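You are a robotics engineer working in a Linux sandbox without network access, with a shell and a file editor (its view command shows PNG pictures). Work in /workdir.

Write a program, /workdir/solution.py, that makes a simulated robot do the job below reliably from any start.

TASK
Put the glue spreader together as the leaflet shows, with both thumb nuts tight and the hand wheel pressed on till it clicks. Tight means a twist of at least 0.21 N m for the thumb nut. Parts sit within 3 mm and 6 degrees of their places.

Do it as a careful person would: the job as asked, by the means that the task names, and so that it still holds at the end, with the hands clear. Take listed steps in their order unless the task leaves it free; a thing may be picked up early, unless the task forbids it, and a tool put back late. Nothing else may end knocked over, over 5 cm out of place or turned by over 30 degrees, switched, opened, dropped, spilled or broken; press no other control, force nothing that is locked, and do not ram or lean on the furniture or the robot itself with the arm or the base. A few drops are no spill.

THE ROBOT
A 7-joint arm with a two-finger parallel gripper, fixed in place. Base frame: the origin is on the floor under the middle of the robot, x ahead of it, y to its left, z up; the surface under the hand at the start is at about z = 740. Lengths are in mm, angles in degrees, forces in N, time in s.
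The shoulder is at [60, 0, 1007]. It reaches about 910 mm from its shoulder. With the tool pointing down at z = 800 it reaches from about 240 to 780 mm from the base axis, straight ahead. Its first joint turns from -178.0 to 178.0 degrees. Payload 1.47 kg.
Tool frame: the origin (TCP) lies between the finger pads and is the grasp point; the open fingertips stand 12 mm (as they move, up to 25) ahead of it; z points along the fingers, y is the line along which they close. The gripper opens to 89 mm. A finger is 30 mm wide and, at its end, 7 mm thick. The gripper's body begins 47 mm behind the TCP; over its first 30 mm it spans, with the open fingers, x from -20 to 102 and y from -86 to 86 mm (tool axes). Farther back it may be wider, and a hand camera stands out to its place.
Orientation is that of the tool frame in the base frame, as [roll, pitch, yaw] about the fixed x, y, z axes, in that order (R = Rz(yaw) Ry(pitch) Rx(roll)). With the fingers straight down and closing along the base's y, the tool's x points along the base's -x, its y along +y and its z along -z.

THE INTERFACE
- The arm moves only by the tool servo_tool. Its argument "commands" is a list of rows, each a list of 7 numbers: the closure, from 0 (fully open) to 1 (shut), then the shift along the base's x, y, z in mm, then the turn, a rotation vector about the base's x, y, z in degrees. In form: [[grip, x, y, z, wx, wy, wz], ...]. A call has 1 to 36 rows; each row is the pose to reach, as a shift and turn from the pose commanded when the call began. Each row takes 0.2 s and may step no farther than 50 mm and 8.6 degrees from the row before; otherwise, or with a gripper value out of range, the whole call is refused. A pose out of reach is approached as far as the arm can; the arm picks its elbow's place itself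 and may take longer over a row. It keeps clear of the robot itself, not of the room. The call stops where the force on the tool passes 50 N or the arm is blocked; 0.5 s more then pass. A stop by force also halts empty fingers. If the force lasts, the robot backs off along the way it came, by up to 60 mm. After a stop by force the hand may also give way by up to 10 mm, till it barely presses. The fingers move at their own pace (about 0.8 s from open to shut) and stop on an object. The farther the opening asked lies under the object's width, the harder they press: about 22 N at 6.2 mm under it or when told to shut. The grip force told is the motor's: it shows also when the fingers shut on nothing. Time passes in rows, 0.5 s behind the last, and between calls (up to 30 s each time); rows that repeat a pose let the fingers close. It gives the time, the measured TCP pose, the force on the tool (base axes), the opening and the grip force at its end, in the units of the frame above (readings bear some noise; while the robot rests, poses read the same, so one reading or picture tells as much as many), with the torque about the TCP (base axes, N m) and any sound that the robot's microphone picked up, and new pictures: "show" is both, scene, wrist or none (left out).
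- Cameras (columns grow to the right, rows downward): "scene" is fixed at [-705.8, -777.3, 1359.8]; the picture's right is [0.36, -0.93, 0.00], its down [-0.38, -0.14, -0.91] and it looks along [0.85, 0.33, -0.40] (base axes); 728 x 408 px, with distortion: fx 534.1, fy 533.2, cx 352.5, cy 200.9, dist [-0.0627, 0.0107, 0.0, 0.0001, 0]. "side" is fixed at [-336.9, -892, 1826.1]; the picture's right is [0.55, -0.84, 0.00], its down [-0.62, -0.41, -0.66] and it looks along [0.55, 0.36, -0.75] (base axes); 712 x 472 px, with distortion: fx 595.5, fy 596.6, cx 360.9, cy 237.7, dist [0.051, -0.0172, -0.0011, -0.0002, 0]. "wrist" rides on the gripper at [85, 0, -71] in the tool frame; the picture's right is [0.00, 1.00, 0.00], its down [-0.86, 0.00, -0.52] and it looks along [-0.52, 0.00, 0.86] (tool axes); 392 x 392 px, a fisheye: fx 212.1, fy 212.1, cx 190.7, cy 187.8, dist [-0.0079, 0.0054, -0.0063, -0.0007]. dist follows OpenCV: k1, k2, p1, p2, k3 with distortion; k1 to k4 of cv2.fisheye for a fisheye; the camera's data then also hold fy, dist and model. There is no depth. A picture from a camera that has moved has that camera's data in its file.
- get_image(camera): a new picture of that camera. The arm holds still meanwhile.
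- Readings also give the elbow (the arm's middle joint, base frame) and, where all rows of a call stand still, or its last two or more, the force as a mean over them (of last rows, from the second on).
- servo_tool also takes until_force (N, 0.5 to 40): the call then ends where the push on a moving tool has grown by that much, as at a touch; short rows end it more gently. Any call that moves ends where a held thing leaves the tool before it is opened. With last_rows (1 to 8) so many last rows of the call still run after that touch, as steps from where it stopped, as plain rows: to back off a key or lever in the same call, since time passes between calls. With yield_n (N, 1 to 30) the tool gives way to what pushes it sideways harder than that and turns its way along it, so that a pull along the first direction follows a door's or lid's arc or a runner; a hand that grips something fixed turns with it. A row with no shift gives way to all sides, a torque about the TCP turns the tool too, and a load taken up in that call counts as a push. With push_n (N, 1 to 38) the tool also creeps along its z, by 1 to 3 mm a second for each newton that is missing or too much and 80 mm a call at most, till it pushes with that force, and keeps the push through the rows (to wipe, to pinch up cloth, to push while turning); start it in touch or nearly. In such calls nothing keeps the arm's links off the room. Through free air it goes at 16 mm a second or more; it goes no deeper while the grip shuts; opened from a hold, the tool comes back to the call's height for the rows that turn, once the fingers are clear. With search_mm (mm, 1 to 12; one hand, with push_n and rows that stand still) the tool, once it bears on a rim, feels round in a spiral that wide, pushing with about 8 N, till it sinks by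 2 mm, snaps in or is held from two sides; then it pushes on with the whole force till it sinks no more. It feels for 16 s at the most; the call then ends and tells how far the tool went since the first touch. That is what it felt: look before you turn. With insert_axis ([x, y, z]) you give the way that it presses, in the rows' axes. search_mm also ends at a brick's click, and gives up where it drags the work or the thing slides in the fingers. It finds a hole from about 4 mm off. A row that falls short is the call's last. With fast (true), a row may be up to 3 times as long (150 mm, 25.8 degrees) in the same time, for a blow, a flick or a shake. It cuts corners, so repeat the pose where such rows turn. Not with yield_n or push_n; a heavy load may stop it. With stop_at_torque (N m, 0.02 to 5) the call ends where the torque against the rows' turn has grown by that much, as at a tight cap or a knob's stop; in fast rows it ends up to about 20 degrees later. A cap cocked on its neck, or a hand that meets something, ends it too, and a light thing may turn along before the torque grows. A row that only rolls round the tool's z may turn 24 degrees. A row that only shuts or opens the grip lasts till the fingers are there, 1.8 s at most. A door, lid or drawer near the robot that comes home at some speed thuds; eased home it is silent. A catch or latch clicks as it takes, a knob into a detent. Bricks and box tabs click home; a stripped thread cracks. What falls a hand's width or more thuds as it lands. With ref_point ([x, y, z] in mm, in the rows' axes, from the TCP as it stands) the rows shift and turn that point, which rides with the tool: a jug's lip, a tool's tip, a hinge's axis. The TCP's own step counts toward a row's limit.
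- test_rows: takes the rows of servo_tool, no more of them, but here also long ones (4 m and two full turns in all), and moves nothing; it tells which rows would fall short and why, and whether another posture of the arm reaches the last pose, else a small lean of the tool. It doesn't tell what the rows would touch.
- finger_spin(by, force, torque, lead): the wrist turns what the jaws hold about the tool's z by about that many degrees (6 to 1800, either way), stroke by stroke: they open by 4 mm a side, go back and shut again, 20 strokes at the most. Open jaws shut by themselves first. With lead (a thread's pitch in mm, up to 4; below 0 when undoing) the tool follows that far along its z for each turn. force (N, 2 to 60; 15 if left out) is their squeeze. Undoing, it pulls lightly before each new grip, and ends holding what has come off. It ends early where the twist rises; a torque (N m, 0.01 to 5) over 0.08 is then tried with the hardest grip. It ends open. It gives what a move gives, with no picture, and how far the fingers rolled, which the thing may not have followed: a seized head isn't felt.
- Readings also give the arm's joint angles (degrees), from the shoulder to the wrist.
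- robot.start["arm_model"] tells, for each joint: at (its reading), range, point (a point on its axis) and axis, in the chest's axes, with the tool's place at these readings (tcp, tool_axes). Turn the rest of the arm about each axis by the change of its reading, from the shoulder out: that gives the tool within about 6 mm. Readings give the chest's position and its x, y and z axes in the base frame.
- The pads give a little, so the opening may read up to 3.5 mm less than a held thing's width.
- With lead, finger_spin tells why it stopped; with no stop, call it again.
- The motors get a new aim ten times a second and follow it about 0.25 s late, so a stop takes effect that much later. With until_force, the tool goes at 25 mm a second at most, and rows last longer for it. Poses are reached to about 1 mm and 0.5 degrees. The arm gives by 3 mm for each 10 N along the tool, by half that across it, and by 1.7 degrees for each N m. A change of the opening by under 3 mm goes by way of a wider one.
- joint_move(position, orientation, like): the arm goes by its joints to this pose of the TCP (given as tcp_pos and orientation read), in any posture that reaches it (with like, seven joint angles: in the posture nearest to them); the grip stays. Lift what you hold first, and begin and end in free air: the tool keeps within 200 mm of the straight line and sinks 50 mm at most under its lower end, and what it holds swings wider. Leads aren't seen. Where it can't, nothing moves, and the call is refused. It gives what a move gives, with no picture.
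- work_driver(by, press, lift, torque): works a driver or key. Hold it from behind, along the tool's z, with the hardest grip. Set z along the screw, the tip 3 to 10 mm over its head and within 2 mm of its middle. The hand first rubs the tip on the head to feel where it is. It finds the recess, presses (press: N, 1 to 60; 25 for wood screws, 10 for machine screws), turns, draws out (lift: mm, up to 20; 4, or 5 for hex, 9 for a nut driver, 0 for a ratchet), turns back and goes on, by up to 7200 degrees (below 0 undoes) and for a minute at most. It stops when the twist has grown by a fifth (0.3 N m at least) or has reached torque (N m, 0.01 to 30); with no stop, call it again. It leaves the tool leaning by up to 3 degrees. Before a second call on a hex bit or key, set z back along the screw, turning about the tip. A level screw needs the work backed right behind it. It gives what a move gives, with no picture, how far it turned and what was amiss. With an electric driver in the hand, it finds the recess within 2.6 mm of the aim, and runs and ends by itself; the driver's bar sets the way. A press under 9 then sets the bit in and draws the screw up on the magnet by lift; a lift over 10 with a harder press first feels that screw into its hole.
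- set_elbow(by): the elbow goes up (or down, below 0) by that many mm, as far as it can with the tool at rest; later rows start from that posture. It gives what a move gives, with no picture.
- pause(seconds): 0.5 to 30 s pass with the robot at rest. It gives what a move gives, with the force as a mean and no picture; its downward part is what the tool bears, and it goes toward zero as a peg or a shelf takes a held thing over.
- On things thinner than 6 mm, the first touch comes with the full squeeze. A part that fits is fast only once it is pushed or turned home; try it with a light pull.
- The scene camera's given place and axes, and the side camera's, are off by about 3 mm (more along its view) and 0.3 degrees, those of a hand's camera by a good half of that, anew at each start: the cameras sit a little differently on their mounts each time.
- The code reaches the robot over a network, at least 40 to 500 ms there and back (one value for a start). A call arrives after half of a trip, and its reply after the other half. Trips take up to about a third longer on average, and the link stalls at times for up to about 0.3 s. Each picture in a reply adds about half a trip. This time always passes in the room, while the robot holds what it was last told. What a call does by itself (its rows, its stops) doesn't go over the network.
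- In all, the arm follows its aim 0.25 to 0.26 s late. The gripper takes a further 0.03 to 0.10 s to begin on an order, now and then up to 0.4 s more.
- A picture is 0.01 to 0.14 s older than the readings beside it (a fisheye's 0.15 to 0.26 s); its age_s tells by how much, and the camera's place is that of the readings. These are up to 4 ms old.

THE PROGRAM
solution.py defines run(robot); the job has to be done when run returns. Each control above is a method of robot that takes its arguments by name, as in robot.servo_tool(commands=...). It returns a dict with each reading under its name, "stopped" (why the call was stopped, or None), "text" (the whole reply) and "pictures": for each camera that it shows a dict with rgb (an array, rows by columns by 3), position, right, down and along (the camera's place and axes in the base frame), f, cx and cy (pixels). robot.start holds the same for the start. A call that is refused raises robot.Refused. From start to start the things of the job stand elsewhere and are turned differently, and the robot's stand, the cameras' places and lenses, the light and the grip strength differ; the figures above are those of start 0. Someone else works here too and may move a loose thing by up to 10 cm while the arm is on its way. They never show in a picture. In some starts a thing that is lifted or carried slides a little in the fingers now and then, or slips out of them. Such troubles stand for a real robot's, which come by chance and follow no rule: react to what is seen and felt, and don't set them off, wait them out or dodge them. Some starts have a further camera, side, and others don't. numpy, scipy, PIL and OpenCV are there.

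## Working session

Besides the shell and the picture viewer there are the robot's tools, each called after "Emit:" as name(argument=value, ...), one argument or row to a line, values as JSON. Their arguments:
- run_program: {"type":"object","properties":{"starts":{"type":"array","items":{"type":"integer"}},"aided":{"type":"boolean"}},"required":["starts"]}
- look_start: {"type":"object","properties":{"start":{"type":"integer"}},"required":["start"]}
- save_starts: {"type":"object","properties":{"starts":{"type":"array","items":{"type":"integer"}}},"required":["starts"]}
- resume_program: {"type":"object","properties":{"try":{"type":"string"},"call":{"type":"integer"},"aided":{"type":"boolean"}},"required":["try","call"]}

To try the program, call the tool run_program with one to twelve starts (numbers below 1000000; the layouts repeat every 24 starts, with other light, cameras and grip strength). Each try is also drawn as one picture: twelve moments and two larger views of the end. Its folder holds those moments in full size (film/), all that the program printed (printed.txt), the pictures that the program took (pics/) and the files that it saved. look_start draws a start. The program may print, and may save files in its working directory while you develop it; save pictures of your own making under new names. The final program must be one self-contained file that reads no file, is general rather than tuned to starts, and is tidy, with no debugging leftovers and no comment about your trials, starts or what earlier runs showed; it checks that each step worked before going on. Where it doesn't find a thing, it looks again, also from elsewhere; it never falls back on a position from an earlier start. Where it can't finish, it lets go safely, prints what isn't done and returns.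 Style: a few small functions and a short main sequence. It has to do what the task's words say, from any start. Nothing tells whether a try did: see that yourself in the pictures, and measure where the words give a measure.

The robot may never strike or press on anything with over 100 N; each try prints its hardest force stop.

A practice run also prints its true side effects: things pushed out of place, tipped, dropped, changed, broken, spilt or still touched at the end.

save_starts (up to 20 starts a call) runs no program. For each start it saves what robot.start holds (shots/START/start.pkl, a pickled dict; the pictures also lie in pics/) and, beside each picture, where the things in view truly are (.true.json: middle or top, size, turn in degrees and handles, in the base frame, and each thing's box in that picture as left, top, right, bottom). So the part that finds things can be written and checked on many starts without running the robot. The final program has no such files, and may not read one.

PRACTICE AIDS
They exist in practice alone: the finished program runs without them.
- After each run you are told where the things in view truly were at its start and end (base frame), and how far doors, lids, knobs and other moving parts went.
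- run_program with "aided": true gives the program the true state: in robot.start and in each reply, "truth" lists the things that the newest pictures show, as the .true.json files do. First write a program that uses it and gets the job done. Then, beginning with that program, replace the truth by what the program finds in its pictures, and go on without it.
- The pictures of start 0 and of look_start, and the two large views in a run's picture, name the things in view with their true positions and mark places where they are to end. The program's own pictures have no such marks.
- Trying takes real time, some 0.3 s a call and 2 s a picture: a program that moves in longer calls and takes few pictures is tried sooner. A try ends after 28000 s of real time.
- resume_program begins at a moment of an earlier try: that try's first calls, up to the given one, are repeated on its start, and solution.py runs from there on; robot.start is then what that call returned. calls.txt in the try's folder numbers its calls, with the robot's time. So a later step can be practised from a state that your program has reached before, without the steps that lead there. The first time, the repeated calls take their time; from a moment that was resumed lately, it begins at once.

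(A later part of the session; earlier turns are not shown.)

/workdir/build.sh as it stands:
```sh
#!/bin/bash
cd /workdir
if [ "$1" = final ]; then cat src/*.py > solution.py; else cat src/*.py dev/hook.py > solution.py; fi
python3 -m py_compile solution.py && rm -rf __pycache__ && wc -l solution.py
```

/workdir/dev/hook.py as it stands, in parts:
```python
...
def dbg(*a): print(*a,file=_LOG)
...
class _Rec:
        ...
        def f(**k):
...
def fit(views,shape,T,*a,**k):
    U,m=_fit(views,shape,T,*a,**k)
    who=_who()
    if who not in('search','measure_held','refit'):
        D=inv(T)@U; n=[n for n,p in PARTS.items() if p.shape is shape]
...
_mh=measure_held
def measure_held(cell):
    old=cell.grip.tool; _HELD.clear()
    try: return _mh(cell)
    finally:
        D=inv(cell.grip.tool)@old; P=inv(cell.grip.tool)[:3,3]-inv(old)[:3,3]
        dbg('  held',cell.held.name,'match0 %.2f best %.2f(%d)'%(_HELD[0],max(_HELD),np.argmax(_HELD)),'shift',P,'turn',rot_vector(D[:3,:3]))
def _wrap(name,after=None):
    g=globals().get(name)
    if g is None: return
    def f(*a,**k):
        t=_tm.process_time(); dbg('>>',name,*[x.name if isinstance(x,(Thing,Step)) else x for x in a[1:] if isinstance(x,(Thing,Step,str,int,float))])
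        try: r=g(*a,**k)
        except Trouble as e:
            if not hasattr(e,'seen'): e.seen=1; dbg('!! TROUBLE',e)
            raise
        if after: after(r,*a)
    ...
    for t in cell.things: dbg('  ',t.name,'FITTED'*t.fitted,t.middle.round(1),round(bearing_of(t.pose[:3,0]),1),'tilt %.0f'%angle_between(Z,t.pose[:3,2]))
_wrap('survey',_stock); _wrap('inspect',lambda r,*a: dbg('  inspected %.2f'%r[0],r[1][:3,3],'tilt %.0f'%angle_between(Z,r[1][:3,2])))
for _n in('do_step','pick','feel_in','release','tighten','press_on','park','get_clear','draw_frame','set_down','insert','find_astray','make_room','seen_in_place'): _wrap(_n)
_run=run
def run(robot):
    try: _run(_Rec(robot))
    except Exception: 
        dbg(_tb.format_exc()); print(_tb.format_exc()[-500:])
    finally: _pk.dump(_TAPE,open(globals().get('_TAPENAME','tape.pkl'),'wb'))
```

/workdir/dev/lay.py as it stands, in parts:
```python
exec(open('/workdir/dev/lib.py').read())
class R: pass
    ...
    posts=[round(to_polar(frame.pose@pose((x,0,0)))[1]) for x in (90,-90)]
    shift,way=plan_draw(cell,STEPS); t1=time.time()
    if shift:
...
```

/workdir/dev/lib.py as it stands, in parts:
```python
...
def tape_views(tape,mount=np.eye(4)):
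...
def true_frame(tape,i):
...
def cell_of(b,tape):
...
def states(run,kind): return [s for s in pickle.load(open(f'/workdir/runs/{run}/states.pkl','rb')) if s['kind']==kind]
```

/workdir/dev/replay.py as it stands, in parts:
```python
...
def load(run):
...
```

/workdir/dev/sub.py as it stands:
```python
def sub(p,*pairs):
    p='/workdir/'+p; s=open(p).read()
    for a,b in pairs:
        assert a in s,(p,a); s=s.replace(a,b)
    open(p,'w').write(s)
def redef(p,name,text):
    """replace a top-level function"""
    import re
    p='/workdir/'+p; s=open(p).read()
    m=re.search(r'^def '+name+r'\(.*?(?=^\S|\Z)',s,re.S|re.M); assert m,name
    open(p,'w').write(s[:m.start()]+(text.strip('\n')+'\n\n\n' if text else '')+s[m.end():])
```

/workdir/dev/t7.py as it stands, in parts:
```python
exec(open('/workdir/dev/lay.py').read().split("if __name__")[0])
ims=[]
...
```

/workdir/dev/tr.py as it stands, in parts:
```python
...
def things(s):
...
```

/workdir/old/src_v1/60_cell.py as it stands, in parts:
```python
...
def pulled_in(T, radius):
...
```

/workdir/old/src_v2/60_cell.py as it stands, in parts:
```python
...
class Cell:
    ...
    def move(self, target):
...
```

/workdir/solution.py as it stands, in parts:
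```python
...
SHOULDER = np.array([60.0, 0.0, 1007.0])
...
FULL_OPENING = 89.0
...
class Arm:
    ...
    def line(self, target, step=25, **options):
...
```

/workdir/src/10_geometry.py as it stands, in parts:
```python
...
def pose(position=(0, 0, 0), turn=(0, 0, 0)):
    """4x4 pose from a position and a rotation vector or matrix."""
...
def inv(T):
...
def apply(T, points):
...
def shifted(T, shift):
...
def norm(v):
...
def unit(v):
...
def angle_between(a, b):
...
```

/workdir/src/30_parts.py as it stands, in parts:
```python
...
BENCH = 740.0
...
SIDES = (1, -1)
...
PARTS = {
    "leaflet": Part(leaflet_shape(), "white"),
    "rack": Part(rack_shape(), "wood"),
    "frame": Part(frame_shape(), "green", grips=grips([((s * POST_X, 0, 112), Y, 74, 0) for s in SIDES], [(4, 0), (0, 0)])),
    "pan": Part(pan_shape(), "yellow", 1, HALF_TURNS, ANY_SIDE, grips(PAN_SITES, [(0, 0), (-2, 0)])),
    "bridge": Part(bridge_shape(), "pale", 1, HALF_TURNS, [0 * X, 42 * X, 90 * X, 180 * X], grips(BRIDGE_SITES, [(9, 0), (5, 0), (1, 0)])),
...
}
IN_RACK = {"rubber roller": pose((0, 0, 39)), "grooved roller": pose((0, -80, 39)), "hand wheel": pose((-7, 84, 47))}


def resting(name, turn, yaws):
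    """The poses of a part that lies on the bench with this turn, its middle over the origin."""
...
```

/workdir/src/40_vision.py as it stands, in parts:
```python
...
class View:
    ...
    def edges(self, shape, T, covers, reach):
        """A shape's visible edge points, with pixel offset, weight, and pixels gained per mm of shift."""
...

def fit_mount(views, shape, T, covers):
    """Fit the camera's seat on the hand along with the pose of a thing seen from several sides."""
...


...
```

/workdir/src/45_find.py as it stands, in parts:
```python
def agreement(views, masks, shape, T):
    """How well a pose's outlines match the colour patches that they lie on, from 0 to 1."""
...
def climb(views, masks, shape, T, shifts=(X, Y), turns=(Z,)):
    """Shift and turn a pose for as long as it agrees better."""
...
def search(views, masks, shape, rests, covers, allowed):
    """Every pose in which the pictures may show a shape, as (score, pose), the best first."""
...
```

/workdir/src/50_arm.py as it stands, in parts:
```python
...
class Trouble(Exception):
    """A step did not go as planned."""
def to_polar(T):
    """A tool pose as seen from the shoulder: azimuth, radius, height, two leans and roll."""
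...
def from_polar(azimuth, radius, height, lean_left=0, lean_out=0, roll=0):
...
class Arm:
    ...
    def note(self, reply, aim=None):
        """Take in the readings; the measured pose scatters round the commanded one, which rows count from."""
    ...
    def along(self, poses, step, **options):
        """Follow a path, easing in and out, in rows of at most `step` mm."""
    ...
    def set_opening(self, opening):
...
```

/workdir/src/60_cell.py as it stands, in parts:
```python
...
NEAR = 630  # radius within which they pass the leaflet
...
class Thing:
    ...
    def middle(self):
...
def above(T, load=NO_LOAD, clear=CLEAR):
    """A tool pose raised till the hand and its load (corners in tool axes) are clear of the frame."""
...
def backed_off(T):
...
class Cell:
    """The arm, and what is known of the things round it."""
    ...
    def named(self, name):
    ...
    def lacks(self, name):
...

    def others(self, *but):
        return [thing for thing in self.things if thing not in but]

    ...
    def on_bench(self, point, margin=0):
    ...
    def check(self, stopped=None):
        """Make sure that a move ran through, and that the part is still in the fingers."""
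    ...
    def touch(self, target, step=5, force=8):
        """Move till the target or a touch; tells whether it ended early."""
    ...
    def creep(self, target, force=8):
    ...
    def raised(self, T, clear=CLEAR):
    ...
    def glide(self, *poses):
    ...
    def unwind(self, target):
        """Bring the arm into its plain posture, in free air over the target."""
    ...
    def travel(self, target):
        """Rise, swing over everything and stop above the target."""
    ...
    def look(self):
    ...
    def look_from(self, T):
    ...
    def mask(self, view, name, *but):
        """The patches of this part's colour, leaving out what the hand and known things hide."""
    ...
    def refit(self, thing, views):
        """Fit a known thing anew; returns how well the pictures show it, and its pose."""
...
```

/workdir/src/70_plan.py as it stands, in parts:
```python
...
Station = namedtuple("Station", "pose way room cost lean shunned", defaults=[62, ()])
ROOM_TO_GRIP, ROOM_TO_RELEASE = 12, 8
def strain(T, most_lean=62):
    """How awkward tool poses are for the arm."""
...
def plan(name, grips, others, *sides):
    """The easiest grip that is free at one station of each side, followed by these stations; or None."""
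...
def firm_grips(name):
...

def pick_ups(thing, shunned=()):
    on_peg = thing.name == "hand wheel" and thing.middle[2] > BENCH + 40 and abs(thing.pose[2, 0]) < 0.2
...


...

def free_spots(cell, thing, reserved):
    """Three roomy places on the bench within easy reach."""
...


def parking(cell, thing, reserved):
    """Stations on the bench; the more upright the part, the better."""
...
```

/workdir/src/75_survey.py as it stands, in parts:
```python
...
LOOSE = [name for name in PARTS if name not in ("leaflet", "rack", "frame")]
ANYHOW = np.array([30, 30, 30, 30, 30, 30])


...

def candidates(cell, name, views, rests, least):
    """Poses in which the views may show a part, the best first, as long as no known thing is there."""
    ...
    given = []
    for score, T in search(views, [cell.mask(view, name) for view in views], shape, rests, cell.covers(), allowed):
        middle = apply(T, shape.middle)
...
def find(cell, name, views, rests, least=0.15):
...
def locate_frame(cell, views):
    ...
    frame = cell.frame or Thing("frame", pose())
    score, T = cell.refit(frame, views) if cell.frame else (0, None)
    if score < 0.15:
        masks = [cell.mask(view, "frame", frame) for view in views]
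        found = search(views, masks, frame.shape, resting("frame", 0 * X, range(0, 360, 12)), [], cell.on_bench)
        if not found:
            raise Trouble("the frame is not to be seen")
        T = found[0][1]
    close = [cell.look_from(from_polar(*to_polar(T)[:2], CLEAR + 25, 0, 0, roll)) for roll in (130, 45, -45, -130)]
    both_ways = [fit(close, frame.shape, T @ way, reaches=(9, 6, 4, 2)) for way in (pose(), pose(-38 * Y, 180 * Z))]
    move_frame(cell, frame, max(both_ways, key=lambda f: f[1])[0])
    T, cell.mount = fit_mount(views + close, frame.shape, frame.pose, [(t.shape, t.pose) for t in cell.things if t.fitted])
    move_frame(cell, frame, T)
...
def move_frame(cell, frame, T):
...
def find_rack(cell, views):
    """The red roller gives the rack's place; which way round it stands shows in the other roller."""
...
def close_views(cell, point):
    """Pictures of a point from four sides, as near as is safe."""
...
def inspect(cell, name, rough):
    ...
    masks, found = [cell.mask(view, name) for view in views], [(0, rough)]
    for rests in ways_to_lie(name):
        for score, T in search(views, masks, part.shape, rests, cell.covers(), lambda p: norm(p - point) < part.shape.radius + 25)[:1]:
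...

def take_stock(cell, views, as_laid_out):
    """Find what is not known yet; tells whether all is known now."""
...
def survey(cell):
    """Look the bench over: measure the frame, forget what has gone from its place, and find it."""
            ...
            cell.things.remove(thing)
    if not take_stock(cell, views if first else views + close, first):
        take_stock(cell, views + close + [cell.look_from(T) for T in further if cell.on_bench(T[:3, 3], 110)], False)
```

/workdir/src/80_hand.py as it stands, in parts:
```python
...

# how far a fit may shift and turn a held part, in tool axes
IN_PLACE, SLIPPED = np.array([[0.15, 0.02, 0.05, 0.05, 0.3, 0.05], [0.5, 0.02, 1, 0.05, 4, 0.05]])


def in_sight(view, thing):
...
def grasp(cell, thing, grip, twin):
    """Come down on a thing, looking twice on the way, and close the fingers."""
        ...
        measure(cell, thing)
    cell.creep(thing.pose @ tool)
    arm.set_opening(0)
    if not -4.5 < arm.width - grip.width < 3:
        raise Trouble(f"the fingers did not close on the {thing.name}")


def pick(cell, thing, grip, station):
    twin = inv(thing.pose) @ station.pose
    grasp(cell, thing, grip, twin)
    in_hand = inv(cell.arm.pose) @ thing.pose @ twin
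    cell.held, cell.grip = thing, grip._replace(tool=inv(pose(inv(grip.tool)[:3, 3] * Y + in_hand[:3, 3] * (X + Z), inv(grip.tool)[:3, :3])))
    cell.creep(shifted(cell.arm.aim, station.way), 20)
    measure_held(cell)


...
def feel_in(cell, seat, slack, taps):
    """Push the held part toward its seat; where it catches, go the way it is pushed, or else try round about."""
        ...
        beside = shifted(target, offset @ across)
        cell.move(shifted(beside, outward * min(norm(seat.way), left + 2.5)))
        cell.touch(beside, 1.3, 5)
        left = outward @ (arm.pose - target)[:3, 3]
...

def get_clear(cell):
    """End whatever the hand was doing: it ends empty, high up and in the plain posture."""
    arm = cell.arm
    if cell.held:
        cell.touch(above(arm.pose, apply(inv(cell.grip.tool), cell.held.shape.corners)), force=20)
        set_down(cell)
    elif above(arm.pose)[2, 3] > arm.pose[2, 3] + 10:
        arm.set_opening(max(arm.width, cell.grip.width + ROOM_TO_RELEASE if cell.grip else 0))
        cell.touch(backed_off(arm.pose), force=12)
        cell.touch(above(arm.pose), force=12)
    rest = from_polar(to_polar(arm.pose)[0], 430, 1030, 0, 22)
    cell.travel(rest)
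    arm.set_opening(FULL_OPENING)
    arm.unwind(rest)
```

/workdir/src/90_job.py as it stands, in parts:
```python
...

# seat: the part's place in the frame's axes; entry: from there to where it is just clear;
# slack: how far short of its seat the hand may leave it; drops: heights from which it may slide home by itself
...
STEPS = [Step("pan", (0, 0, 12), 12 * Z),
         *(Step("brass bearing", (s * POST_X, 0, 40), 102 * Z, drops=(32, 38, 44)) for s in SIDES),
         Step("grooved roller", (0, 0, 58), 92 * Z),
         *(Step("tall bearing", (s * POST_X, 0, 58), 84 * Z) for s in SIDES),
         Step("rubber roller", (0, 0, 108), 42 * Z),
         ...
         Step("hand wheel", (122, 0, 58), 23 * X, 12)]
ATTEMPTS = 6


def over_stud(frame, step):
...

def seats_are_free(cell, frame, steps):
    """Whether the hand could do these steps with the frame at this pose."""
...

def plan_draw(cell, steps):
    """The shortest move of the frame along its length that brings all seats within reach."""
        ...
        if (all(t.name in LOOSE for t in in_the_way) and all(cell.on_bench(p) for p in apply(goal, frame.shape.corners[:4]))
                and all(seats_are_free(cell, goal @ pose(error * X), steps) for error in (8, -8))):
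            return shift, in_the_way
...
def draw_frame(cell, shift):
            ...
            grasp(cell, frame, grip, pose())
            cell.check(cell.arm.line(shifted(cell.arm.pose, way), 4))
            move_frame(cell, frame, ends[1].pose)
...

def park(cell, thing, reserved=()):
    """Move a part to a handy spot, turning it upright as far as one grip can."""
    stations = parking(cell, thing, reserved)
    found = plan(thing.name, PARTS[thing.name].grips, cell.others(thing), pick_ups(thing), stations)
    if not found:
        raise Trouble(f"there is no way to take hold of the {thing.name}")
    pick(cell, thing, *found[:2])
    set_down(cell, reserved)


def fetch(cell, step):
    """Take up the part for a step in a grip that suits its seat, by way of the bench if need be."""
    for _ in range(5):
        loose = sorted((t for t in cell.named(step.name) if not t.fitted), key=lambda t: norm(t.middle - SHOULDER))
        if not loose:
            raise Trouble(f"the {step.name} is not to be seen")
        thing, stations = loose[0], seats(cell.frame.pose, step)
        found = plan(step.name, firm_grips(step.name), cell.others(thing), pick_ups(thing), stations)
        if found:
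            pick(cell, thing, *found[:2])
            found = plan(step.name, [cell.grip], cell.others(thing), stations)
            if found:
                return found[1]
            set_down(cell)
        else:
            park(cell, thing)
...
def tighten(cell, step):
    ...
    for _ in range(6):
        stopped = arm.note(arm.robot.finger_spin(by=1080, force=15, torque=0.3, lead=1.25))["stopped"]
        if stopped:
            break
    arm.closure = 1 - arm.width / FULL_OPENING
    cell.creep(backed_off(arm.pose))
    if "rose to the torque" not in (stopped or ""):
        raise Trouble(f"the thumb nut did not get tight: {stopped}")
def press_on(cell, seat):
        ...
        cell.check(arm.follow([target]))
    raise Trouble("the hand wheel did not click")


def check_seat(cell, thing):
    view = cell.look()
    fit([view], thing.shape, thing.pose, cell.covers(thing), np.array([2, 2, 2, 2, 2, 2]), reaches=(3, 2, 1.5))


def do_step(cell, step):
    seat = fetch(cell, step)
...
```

```bash
cd /workdir && cat > /tmp/e3.py <<'E'
import sys; sys.path.insert(0,'/workdir/dev')
from sub import sub,redef
# ---- steps move up to the parts
s=open('/workdir/src/90_job.py').read()
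a=s.index('# seat: the part'); b=s.index('ATTEMPTS = 6')
steps=s[a:b]; open('/workdir/src/90_job.py','w').write(s[:a]+s[b:])
sub('src/30_parts.py',('''pose((-7, 84, 47))}
''','''pose((-7, 84, 47))}

'''+steps))
sub('src/60_cell.py',('''    def others(self, *but):''','''    def steps_left(self):
        return STEPS[sum(thing.fitted for thing in self.things):]

    def others(self, *but):'''))
# ---- survey
P='src/75_survey.py'
sub(P,('ANYHOW = np.array([30, 30, 30, 30, 30, 30])\n','''LEVELS = (0, 15, 50, 85, 130)  # heights at which a part may lie, on the bench or on other things
ANYHOW, IN_PLACE = np.full(6, 30.0), np.full(6, 1.5)
'''),
('''def candidates(cell, name, views, rests, least):''','''def candidates(cell, name, views, rests, least, under=()):'''),
('''[cell.mask(view, name) for view in views], shape, rests, cell.covers(), allowed)''','''[cell.mask(view, name, *under) for view in views], shape, rests, cell.covers(), allowed)'''),
('''    score, T = cell.refit(frame, views) if cell.frame else (0, None)
    if score < 0.15:
        masks = [cell.mask(view, "frame", frame) for view in views]
        found = search(views, masks, frame.shape, resting("frame", 0 * X, range(0, 360, 12)), [], cell.on_bench)
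        if not found:
            raise Trouble("the frame is not to be seen")
        T = found[0][1]
''','''    masks = [cell.mask(view, "frame", frame) for view in views]
    found = search(views, masks, frame.shape, resting("frame", 0 * X, range(0, 360, 12)), [], cell.on_bench)
    if not found:
        raise Trouble("the frame is not to be seen")
    T = found[0][1]
'''),
('''    both_ways = [fit(close, frame.shape, T @ way, reaches=(9, 6, 4, 2)) for way in (pose(), pose(-38 * Y, 180 * Z))]
    move_frame(cell, frame, max(both_ways, key=lambda f: f[1])[0])
''','''    starts = [T @ way @ pose(x * X) for way in (pose(), pose(-38 * Y, 180 * Z)) for x in (0, 8, -8)]
    move_frame(cell, frame, best_of(fit(close, frame.shape, start, reaches=(9, 6, 4, 2)) for start in starts)[0])
'''),
)
sub('src/40_vision.py',('''def fit_mount(''','''def best_of(fits):
    return max(fits, key=lambda found: found[1])


def fit_mount('''))
redef(P,'inspect','''
def inspect(cell, name, rough, ways, under):
    """Settle from close by in which of several ways a part lies; returns the pose, or None if it is not there."""
    shape, covers = PARTS[name].shape, cell.covers()
    point = apply(rough, shape.middle)
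    views = close_views(cell, point)
    masks, found = [cell.mask(view, name, *under) for view in views], []
    for rests in ways:
        for score, T in search(views, masks, shape, rests, covers, lambda p: norm(p - point) < shape.radius + 25)[:1]:
            tilted = climb(views, masks, shape, T, (X, Y, Z), (X, Y, Z))
            tilted, match = fit(views, shape, tilted, covers, ANYHOW, reaches=(7, 5, 3, 2, 1.5))
            found += [(T, score), (tilted, 0.85 * match * agreement(views, masks, shape, tilted))]
    support = [(T, (score - 0.17) * sum(len(view.edges(shape, T, covers, 1.5)[0]) for view in views))
               for T, score in found if score > 0.19]
    return best_of(support)[0] if support else None
''')
redef(P,'ways_to_lie','')
redef(P,'find_astray','''
def find_astray(cell, name, views, level):
    """Search for a part that may lie anyhow at about this height."""
    ways = [[shifted(T, level * Z) for T in resting(name, turn, range(0, 360, 12))] for turn in PARTS[name].rests]
    under = cell.named("frame") + cell.named("rack") if level else []
    for rough in itertools.islice(candidates(cell, name, views, sum(ways, []), 0.08 if level else 0.04, under), 3):
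        T = inspect(cell, name, rough, ways, under)
        if T is not None:
            cell.things.append(Thing(name, T))
            if on_peg(cell.things[-1]) and level == 15:
                cell.things = cell.others(*cell.named("rack")) + [Thing("rack", T @ inv(IN_RACK[name]))]
        if not cell.lacks(name):
            return


def find_in_frame(cell, step, views):
    """Look for a step's part in its seat and on the way there."""
    shape, frame = PARTS[step.name].shape, cell.frame.pose
    seats = [frame @ pose(step.seat + unit(step.entry) * short) for short in np.arange(0, norm(step.entry), 3)]
    T, match = best_of(fit(views, shape, seat, cell.covers(), IN_PLACE, reaches=(3, 2, 1.5)) for seat in seats)
    if match > 0.38:
        cell.things.append(Thing(step.name, T))
        cell.things[-1].fitted = norm((T - seats[0])[:3, 3]) < 3 and step.name not in ("thumb nut", "hand wheel")
''')
redef(P,'take_stock','''
def take_stock(cell, views, levels):
    """Find what is not known yet: as it was laid out, or else anyhow at these levels."""
    facing = round(to_polar(cell.frame.pose)[0]) - 90
    find(cell, "leaflet", views, resting("leaflet", 0 * X, range(facing - 72, facing + 73, 12)), 0.1)
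    if cell.lacks("rack"):
        find_rack(cell, views)
    for name in LOOSE:
        if not levels and name not in IN_RACK:
            find(cell, name, views, resting(name, 0 * X, (0, 18) if name == "thumb nut" else range(0, 180, 12)))
        for level in levels:
            if cell.lacks(name):
                find_astray(cell, name, views, level)
''')
sub(P,('''    if not take_stock(cell, views if first else views + close, first):
        take_stock(cell, views + close + [cell.look_from(T) for T in further if cell.on_bench(T[:3, 3], 110)], False)
''','''    take_stock(cell, *((views, ()) if first else (views + close, LEVELS[:1])))
    for step in cell.steps_left()[:1]:
        if cell.lacks(step.name) and not first:
            find_in_frame(cell, step, close)
    if any(map(cell.lacks, PARTS)):
        take_stock(cell, views + close + [cell.look_from(T) for T in further if cell.on_bench(T[:3, 3], 110)], LEVELS)
'''))
redef('src/70_plan.py','pick_ups','''
def on_peg(thing):
    return thing.name == "hand wheel" and thing.middle[2] > BENCH + 40 and abs(thing.pose[2, 0]) < 0.2


def pick_ups(thing, shunned=()):
    way = 27 * thing.pose[:3, 0] if on_peg(thing) else 25 * Z
    return [Station(thing.pose @ twin, way, ROOM_TO_GRIP, 0, shunned=shunned) for twin in PARTS[thing.name].twins]
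''')
# ---- hand
P='src/80_hand.py'
sub(P,('''# how far a fit may shift and turn a held part, in tool axes
IN_PLACE, SLIPPED = np.array([[0.15, 0.02, 0.05, 0.05, 0.3, 0.05], [0.5, 0.02, 1, 0.05, 4, 0.05]])
''','''SLIDING = np.array([0.1, 0.5, 3, 0.05, 0.1, 0.05])  # how far a fit may move a held part: level, across the pads, up
'''))
redef(P,'measure_held','''
def measure_held(cell):
    """Note how far the part has slid down in the fingers; returns the view."""
    view, thing, tool = cell.look(), cell.held, cell.arm.pose
    across = tool[:3, 1]
    level = unit(np.cross(across, Z))
    axes = np.c_[level, across, np.cross(level, across)]
    fits = [fit([view], thing.shape, shifted(thing.pose, -slide * axes[:, 2]), (), SLIDING, axes, (4, 2, 1.5)) for slide in (0, 4, 8, 12)]
    T, match = best_of([(fits[0][0], fits[0][1] + 0.03), *fits[1:]])
    if match < 0.2:
        raise Trouble(f"the {thing.name} has shifted in the fingers")
    thing.pose = shifted(T, across * (across @ (thing.pose - T)[:3, 3]))
    cell.grip = cell.grip._replace(tool=inv(thing.pose) @ tool)
    return view
''')
sub(P,('''    cell.creep(thing.pose @ tool)
    arm.set_opening(0)
    if not -4.5 < arm.width - grip.width < 3:
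        raise Trouble(f"the fingers did not close on the {thing.name}")
''','''    if not cell.touch(thing.pose @ tool):
        arm.set_opening(0)
    if arm.closure < 1 or not -4.5 < arm.width - grip.width < 3:
        cell.shunned.append(thing.pose @ tool)
        cell.things.remove(thing)
        raise Trouble(f"the fingers did not get hold of the {thing.name}")
'''))
redef(P,'pick','''
def pick(cell, thing, grip, station):
    twin = inv(thing.pose) @ station.pose
    grasp(cell, thing, grip, twin)
    miss = apply(inv(thing.pose @ twin @ grip.tool), cell.arm.pose[:3, 3])
    cell.held, cell.grip = thing, grip._replace(tool=grip.tool @ pose(miss * (X + Z)))
    cell.creep(shifted(cell.arm.aim, station.way), 20)
''')
redef(P,'release','''
def let_go(cell):
    arm = cell.arm
    if cell.held:
        cell.held.pose, cell.held = arm.pose @ inv(cell.grip.tool), None
    arm.set_opening(max(arm.width, cell.grip.width + ROOM_TO_RELEASE if cell.grip else 0))


def release(cell):
    let_go(cell)
    cell.creep(backed_off(cell.arm.pose))
''')
redef(P,'set_down','''
def set_down(cell, station=None):
    """Lower the held part onto the bench till it touches, and let go."""
    thing = cell.held
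    if not station:
        _, station = plan(thing.name, [cell.grip], cell.others(thing), parking(cell, thing)) or (None, None)
    if station:
        target = station.pose @ cell.grip.tool
    else:
        target = from_polar(*to_polar(pose(next(free_spots(cell, thing), thing.middle)))[:2], BENCH + 25)
    cell.travel(target)
    if not cell.touch(shifted(target, 15 * Z), force=5):
        cell.touch(shifted(target, -3 * Z), 1.3, 3)
    release(cell)
    if station and norm((thing.pose - station.pose)[:3, 3]) < 12:
        thing.pose = station.pose
''')
sub(P,('''        cell.move(shifted(beside, outward * min(norm(seat.way), left + 2.5)))
''','''        cell.check(arm.along([shifted(beside, outward * min(norm(seat.way), left + 2.5))], 25))
'''))
redef(P,'get_clear','''
def get_clear(cell):
    """End whatever the hand was doing: it ends empty, high up and in the plain posture."""
    arm = cell.arm
    if cell.held and not cell.touch(cell.raised(arm.pose), force=20):
        set_down(cell)
    let_go(cell)
    if above(arm.pose)[2, 3] > arm.pose[2, 3] + 10:
        cell.touch(backed_off(arm.pose), force=12)
        cell.touch(above(arm.pose), force=12)
    cell.glide(above(arm.pose), pulled_in(above(arm.pose), NEAR))
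    cell.unwind(from_polar(to_polar(arm.pose)[0], 430, 1030, 0, 22))
    arm.set_opening(FULL_OPENING)
''')
sub('src/70_plan.py',('def free_spots(cell, thing, reserved):','def free_spots(cell, thing, reserved=()):'),('def parking(cell, thing, reserved):','def parking(cell, thing, reserved=()):'))
# ---- job
P='src/90_job.py'
redef(P,'seats_are_free','''
def seats_are_free(cell, frame):
    """Whether the hand could do the steps that are left with the frame at this pose."""
    others, steps = cell.named("leaflet") + cell.named("rack") + [Thing("frame", frame)], cell.steps_left()
    fitted = [Thing(step.name, frame @ pose(step.seat)) for step in STEPS]
    return (all(strain(over_stud(frame, step)) < np.inf for step in steps if step.name == "thumb nut")
            and all(plan(STEPS[i].name, firm_grips(STEPS[i].name), others + fitted[:i], seats(frame, STEPS[i]))
                    for i in reversed(range(len(STEPS) - len(steps), len(STEPS)))))
''')
sub(P,('def plan_draw(cell, steps):','def plan_draw(cell):'),
('''seats_are_free(cell, goal @ pose(error * X), steps) for error in (8, -8))''','''seats_are_free(cell, goal @ pose(s * (10 if shift else 3) * X)) for s in SIDES)'''),
('''cell.arm.line(shifted(cell.arm.pose, way), 4)''','''cell.arm.along([shifted(cell.arm.pose, way)], 4)'''),
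('''stopped = arm.note(arm.robot.finger_spin(by=1080, force=15, torque=0.3, lead=1.25))["stopped"]
        if stopped:
''','''stopped = arm.note(arm.robot.finger_spin(by=1080, force=15, torque=0.3, lead=1.25))
        if stopped:
'''),('(stopped or "")','stopped'),
('''    raise Trouble("the hand wheel did not click")''','''    cell.creep(shifted(arm.pose, seat.way), 20)
    raise Trouble("the hand wheel did not click")'''))
redef(P,'make_room','''
def make_room(cell):
    """Where the frame stands too far off or too near, clear its way and draw it."""
    for _ in range(3):
        shift, in_the_way = plan_draw(cell)
        if not shift:
            return
        reserved = [Thing("frame", cell.frame.pose @ pose(share * shift * X)) for share in (0.5, 1)]
        for thing in in_the_way:
            park(cell, thing, reserved)
        draw_frame(cell, np.clip(shift + DRAW_LAG * np.sign(shift), -100, 100))
        survey(cell)
''')
sub(P,('ATTEMPTS = 6\n','ATTEMPTS = 6\nDRAW_LAG = 12  # how far the frame stays behind the hand that draws it\n'))
redef(P,'park','''
def park(cell, thing, reserved=()):
    """Move a part to a handy spot, turning it upright as far as one grip can."""
    found = plan(thing.name, PARTS[thing.name].grips, cell.others(thing), pick_ups(thing, cell.shunned), parking(cell, thing, reserved))
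    if not found:
        cell.shunned = []
        cell.things.remove(thing)
        raise Trouble(f"there is no way to take hold of the {thing.name}")
    pick(cell, thing, *found[:2])
    set_down(cell, found[2])
''')
redef(P,'fetch','''
def fetch(cell, step):
    """Take up the part for a step in a grip that suits its seat, by way of the bench if need be."""
    for _ in range(5):
        loose = [thing for thing in cell.named(step.name) if not thing.fitted]
        if not loose:
            raise Trouble(f"the {step.name} is not to be seen")
        thing = min(loose, key=lambda t: norm(t.middle - SHOULDER))
        found = plan(step.name, firm_grips(step.name), cell.others(thing), pick_ups(thing, cell.shunned), seats(cell.frame.pose, step))
        if found:
            pick(cell, thing, *found[:2])
            return found[2]
        park(cell, thing)
    raise Trouble(f"there is no good grip for the {step.name}")
''')
redef(P,'insert','''
def check_frame(cell, view):
    frame = cell.frame
    T, match = fit([view], frame.shape, frame.pose, cell.covers(frame), reaches=(7, 4, 2))
    if in_sight(view, frame) and (match < 0.25 or norm((T - frame.pose)[:3, 3]) > 3.5):
        raise Trouble("the frame is not where it was")


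def insert(cell, step, seat):
    """Bring the held part over its seat, check how it is held, and feel it in."""
    hover = shifted(seat.pose, seat.way)
    for taps in (5, 12, 20):
        cell.travel(hover @ cell.grip.tool)
        check_frame(cell, measure_held(cell))
        if not cell.touch(hover @ cell.grip.tool, force=6) and feel_in(cell, seat, step.slack, taps):
            return
    raise Trouble(f"the {step.name} does not go in")
''')
redef(P,'check_seat','''
def check_seat(cell, thing):
    T, match = fit([cell.look()], thing.shape, thing.pose, cell.covers(), IN_PLACE, reaches=(3, 2, 1.5))
    if match < 0.3 or norm((T - thing.pose)[:3, 3]) > 3:
        raise Trouble(f"the {thing.name} is not to be seen in its seat")
''')
redef(P,'do_step','''
def put_in(cell, step):
    seat = fetch(cell, step)
    thing = cell.held
    insert(cell, step, seat)
    if step.name == "hand wheel":
        press_on(cell, seat)
        thing.fitted = True
    release(cell)
    thing.pose = shifted(seat.pose, seat.way - cell.frame.pose[:3, :3] @ step.entry)
    return thing


def do_step(cell, step):
    """Fit one part. It counts as fitted once it has clicked, or is seen in its seat."""
    seat = apply(cell.frame.pose, step.seat)
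    on_stud = [nut for nut in cell.named("thumb nut") if step.name == nut.name and norm((nut.middle - seat)[:2]) < 3]
    thing = on_stud[0] if on_stud else put_in(cell, step)
    if not thing.fitted:
        cell.things.remove(thing)
        if step.name == "thumb nut":
            tighten(cell, step)
        thing.pose, thing.fitted = pose(seat, thing.pose[:3, :3]), True
        check_seat(cell, thing)
        cell.things.append(thing)
''')
redef(P,'run','''
def run(robot):
    cell, setbacks = Cell(robot), 0
    while setbacks < ATTEMPTS + 2:
        try:
            get_clear(cell)
            if setbacks >= ATTEMPTS or not cell.steps_left():
                break
            survey(cell)
            make_room(cell)
            for step in cell.steps_left():
                do_step(cell, step)
                setbacks = 0
        except (Trouble, robot.Refused) as trouble:
            print(f"Setback: {trouble}.")
            setbacks += 1
    left = ", ".join(step.name for step in cell.steps_left())
    print(f"Not done: {left}." if left else "The glue spreader is put together.")
''')
s=open('/workdir/src/90_job.py').read(); open('/workdir/src/90_job.py','w').write(s.rstrip('\n')+'\n')
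sub('dev/lay.py',('plan_draw(cell,STEPS)','plan_draw(cell)'))
sub('dev/hook.py',("""_wrap('inspect',lambda r,*a: dbg('  inspected %.2f'%r[0],r[1][:3,3],'tilt %.0f'%angle_between(Z,r[1][:3,2])))""",
"""_wrap('inspect',lambda r,*a: dbg('  inspected nothing') if r is None else dbg('  inspected',r[:3,3],'tilt %.0f'%angle_between(Z,r[:3,2])))"""),
("'seen_in_place'","'find_in_frame'"),
("if who not in('search','measure_held','refit'):","if who not in('search','measure_held','refit','<genexpr>'):"))
E
python3 /tmp/e3.py && ./build.sh && cat src/90_job.py | sed -n 1,30p
```

```text
1497 solution.py
# ---------------------------------------------------------------- the job

ATTEMPTS = 6
DRAW_LAG = 12  # how far the frame stays behind the hand that draws it


def over_stud(frame, step):
    """The tool pose that turns a nut which has just been put on."""
    return from_polar(*to_polar(frame @ pose(step.seat))[:2], BENCH + step.seat[2] + 38)


def seats_are_free(cell, frame):
    """Whether the hand could do the steps that are left with the frame at this pose."""
    others, steps = cell.named("leaflet") + cell.named("rack") + [Thing("frame", frame)], cell.steps_left()
    fitted = [Thing(step.name, frame @ pose(step.seat)) for step in STEPS]
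    return (all(strain(over_stud(frame, step)) < np.inf for step in steps if step.name == "thumb nut")
            and all(plan(STEPS[i].name, firm_grips(STEPS[i].name), others + fitted[:i], seats(frame, STEPS[i]))
                    for i in reversed(range(len(STEPS) - len(steps), len(STEPS)))))


def plan_draw(cell):
    """The shortest move of the frame along its length that brings all seats within reach."""
    frame = cell.frame
    for shift in sorted(range(-200, 201, 20), key=abs):
        goal = frame.pose @ pose(shift * X)
        in_the_way = [t for t in cell.others(frame) if shift and not t.fitted
                      and blocked(frame.shape, pose(2 * Z) @ trail(frame.pose, goal), [t], 8)]
        if (all(t.name in LOOSE for t in in_the_way) and all(cell.on_bench(p) for p in apply(goal, frame.shape.corners[:4]))
                and all(seats_are_free(cell, goal @ pose(s * (10 if shift else 3) * X)) for s in SIDES)):
            return shift, in_the_way
```

```bash
cd /workdir && export OMP_NUM_THREADS=1 OPENBLAS_NUM_THREADS=1 && python3 - <<'E'
import sys; sys.path.insert(0,'/workdir/dev')
from sub import sub,redef
sub('src/90_job.py',('''            tighten(cell, step)
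        thing.pose, thing.fitted = pose(seat, thing.pose[:3, :3]), True
        check_seat(cell, thing)
        cell.things.append(thing)
''','''            tighten(cell, step)
            thing.pose = seat
        check_seat(cell, thing)
        thing.fitted = True
        cell.things.append(thing)
'''),('''    seat = apply(cell.frame.pose, step.seat)
    on_stud = [nut for nut in cell.named("thumb nut") if step.name == nut.name and norm((nut.middle - seat)[:2]) < 3]''',
'''    seat = cell.frame.pose @ pose(step.seat)
    on_stud = [nut for nut in cell.named("thumb nut") if step.name == nut.name and norm((nut.pose - seat)[:2, 3]) < 3]'''))
E
cat > dev/fchk.py <<'E'
exec(open('/workdir/dev/lib.py').read())
for run in sys.argv[1:]:
    tape=load(run); out=[]
    for s in states(run,'measure_held'):
        b=s['before']
        if b['tool'][2,3]<900: continue
        ids,get=tape_views(tape,b['mount']); v=get(b['i']+1); cell=cell_of(s['after'],tape); fr=cell.frame
        T,m=fit([v],fr.shape,fr.pose,cell.covers(fr),reaches=(7,4,2)); F=true_frame(tape,b['i']+1)
        out.append('%s%s %.2f/%.1f(%.0f)'%(cell.held.name[:2],'' if in_sight(v,fr) else '-',m,norm((T-fr.pose)[:3,3]),norm((F-fr.pose)[:3,3])))
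    print(run,*out,flush=True)
    seen=set()
    for s in states(run,'grasp'):
        b=s['before']; ids,get=tape_views(tape,b['mount']); cell=cell_of(b,tape); F=cell.frame.pose
        close=[i for i in ids if i<b['i'] and abs(tape[i-1][2].get('tcp_pos',[0,0,0])[2]-950)<2 and norm(np.array(tape[i-1][2]['tcp_pos'][:2])-F[:2,3])<15 and tape[i-1][2]['width']>70][-4:]
        if len(close)<4 or close[0] in seen or b['i']-close[-1]>60: continue
        seen.add(close[0]); vs=[get(i) for i in close]; n=sum(t.fitted for t in cell.things); out=[]
        for k in range(max(0,n-1),min(11,n+2)):
            st=STEPS[k]; cov=[(PARTS['frame'].shape,F)]+[(PARTS[x.name].shape,F@pose(x.seat)) for j,x in enumerate(STEPS[:n]) if j!=k]
            ds=np.arange(0,norm(st.entry),3); ms=[fit(vs,PARTS[st.name].shape,F@pose(st.seat+unit(st.entry)*d),cov,IN_PLACE,reaches=(3,2,1.5))[1] for d in ds]
            out.append('%s%s %.2f@%d'%('+' if k<n else '-',st.name[:4],max(ms),ds[np.argmax(ms)]))
        print('    ',close[0],*out,flush=True)
E
(python3 dev/fchk.py 017_start33 018_start25 018_start28 018_start32 > /tmp/l1.txt 2>&1 & python3 dev/fchk.py 018_start35 018_start36 018_start45 > /tmp/l2.txt 2>&1; wait); cat /tmp/l1.txt /tmp/l2.txt
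```

```text
017_start33 pa 0.35/0.7(0) br 0.52/0.3(0) br 0.51/0.9(0) gr 0.51/0.8(0) ta 0.54/0.4(0) ta 0.54/0.6(0) ru 0.52/1.1(0) br 0.52/1.4(0) th 0.51/0.7(0) th 0.55/0.1(0) ha 0.49/1.4(0)
     20 +pan 0.06@9 -bras 0.20@21 -bras 0.19@27
     252 +brid 0.64@0 -thum 0.19@3 -thum 0.14@0
018_start25 pa 0.28/1.6(11) pa 0.26/1.7(11) pa 0.29/0.6(11)
018_start28
     128 -pan 0.09@6 -bras 0.29@24
     134 -pan 0.08@6 -bras 0.28@27
     203 -pan 0.08@6 -bras 0.29@3
018_start32 pa 0.58/0.6(1) br- 0.63/0.5(1) br 0.63/0.2(1) gr 0.60/0.4(1) ta 0.52/1.1(1) ta 0.61/0.3(1) ru 0.50/0.8(1) br 0.57/11.4(10) br 0.60/11.0(10) br 0.59/11.7(10) br 0.61/0.7(1) th 0.41/1.3(1) th- 0.55/0.3(1) ha 0.43/1.5(1) ha 0.51/1.6(1)
     28 -pan 0.08@6 -bras 0.25@21
     51 +pan 0.09@6 -bras 0.24@15 -bras 0.24@6
     253 +rubb 0.65@0 -brid 0.18@0 -thum 0.19@3
     309 +rubb 0.43@0 -brid 0.19@0 -thum 0.21@3
     487 +rubb 0.59@0 -brid 0.17@9 -thum 0.19@12
     513 +brid 0.18@9 -thum 0.17@15 -thum 0.20@9
     519 +thum 0.46@0 -hand 0.25@6
     637 +thum 0.40@0 -hand 0.24@3
018_start35 pa 0.43/0.9(1) br 0.63/0.7(1) br 0.68/0.5(1) gr 0.65/0.2(1) ta 0.64/0.7(1) ta 0.64/0.4(1) ru 0.56/0.7(1) br 0.70/0.8(1) th 0.52/0.9(1) th 0.62/0.8(1) ha 0.67/2.3(1)
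     20 -pan 0.09@6 -bras 0.25@21
     73 -pan 0.08@6 -bras 0.24@24
     174 +bras 0.60@0 -bras 0.22@81 -groo 0.23@3
     344 +rubb 0.68@0 -brid 0.18@9 -thum 0.19@0
018_start36 pa 0.61/0.9(1) br 0.59/0.4(1) br 0.63/0.2(1) gr 0.65/0.9(1) ta 0.64/0.1(1) ta 0.61/0.2(1) ru 0.58/0.7(1) br 0.60/0.7(1) th 0.62/0.6(1) th 0.71/0.4(1) ha 0.49/1.7(1)
     20 +pan 0.09@6 -bras 0.23@78 -bras 0.20@6
018_start45 pa 0.38/2.2(12) pa 0.38/2.5(12) br- 0.32/2.0(12) br- 0.32/2.0(12) br 0.32/1.9(12) br 0.58/0.0(1) br 0.64/0.6(1) gr 0.60/0.2(1) gr 0.63/0.1(1) ta 0.59/1.2(1) ta 0.59/0.6(1) ta 0.60/0.6(1) ta 0.54/1.3(1) ta 0.55/0.9(1) ru 0.58/0.2(1) br 0.55/0.8(1) th- 0.53/0.7(1) th 0.46/0.5(1) ha 0.68/2.7(1)
     50 +pan 0.09@3 -bras 0.22@6 -bras 0.21@93
     56 +pan 0.31@6 -bras 0.28@9 -bras 0.30@9
     269 +bras 0.26@9 -bras 0.30@6 -groo 0.25@0
     771 +thum 0.52@0 -hand 0.21@6
```

```bash
cd /workdir && export OMP_NUM_THREADS=1 OPENBLAS_NUM_THREADS=1 && python3 - <<'E'
import sys; sys.path.insert(0,'/workdir/dev')
from sub import sub,redef
redef('src/90_job.py','check_frame','''
def check_frame(cell, view):
    frame = cell.frame
    T, match = best_of(fit([view], frame.shape, frame.pose @ pose(x * X), cell.covers(frame), reaches=(7, 4, 2)) for x in (0, 10, -10))
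    if in_sight(view, frame) and (match < 0.25 or norm((T - frame.pose)[:3, 3]) > 4.5):
        raise Trouble("the frame is not where it was")
''')
sub('dev/fchk.py',("T,m=fit([v],fr.shape,fr.pose,cell.covers(fr),reaches=(7,4,2))","T,m=best_of(fit([v],fr.shape,fr.pose@pose(x*X),cell.covers(fr),reaches=(7,4,2)) for x in (0,10,-10))"),("    seen=set()\n","    seen=set(); continue\n"))
E
(python3 dev/fchk.py 017_start33 018_start25 018_start32 > /tmp/l1.txt 2>&1 & python3 dev/fchk.py 018_start35 018_start36 018_start45 > /tmp/l2.txt 2>&1; wait); cat /tmp/l1.txt /tmp/l2.txt; ./build.sh
```

```text
017_start33 pa 0.35/0.7(0) br 0.52/0.3(0) br 0.51/0.9(0) gr 0.51/0.8(0) ta 0.54/0.4(0) ta 0.54/0.6(0) ru 0.52/1.1(0) br 0.53/1.4(0) th 0.51/0.7(0) th 0.55/0.1(0) ha 0.49/1.4(0)
018_start25 pa 0.58/11.7(11) pa 0.52/11.5(11) pa 0.54/11.7(11)
018_start32 pa 0.58/0.6(1) br- 0.63/0.5(1) br 0.63/0.2(1) gr 0.60/0.4(1) ta 0.52/1.1(1) ta 0.61/0.3(1) ru 0.50/0.8(1) br 0.57/11.4(10) br 0.60/11.0(10) br 0.59/11.7(10) br 0.61/0.7(1) th 0.41/1.3(1) th- 0.55/0.3(1) ha 0.43/1.5(1) ha 0.51/1.7(1)
018_start35 pa 0.43/0.9(1) br 0.63/0.7(1) br 0.68/0.5(1) gr 0.65/0.2(1) ta 0.64/0.7(1) ta 0.64/0.4(1) ru 0.56/0.7(1) br 0.71/0.8(1) th 0.52/0.9(1) th 0.62/0.8(1) ha 0.67/2.3(1)
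018_start36 pa 0.61/0.9(1) br 0.59/0.4(1) br 0.63/0.2(1) gr 0.65/0.9(1) ta 0.64/0.1(1) ta 0.61/0.2(1) ru 0.58/0.7(1) br 0.60/0.7(1) th 0.62/0.6(1) th 0.71/0.4(1) ha 0.49/1.7(1)
018_start45 pa 0.55/10.4(12) pa 0.56/10.5(12) br- 0.59/11.4(12) br- 0.60/11.4(12) br 0.60/11.5(12) br 0.58/0.0(1) br 0.64/0.6(1) gr 0.60/0.2(1) gr 0.63/0.1(1) ta 0.59/1.2(1) ta 0.59/0.6(1) ta 0.60/0.6(1) ta 0.54/1.3(1) ta 0.55/0.9(1) ru 0.58/0.2(1) br 0.55/0.9(1) th- 0.53/0.7(1) th 0.46/0.5(1) ha 0.69/2.7(1)
1498 solution.py
```

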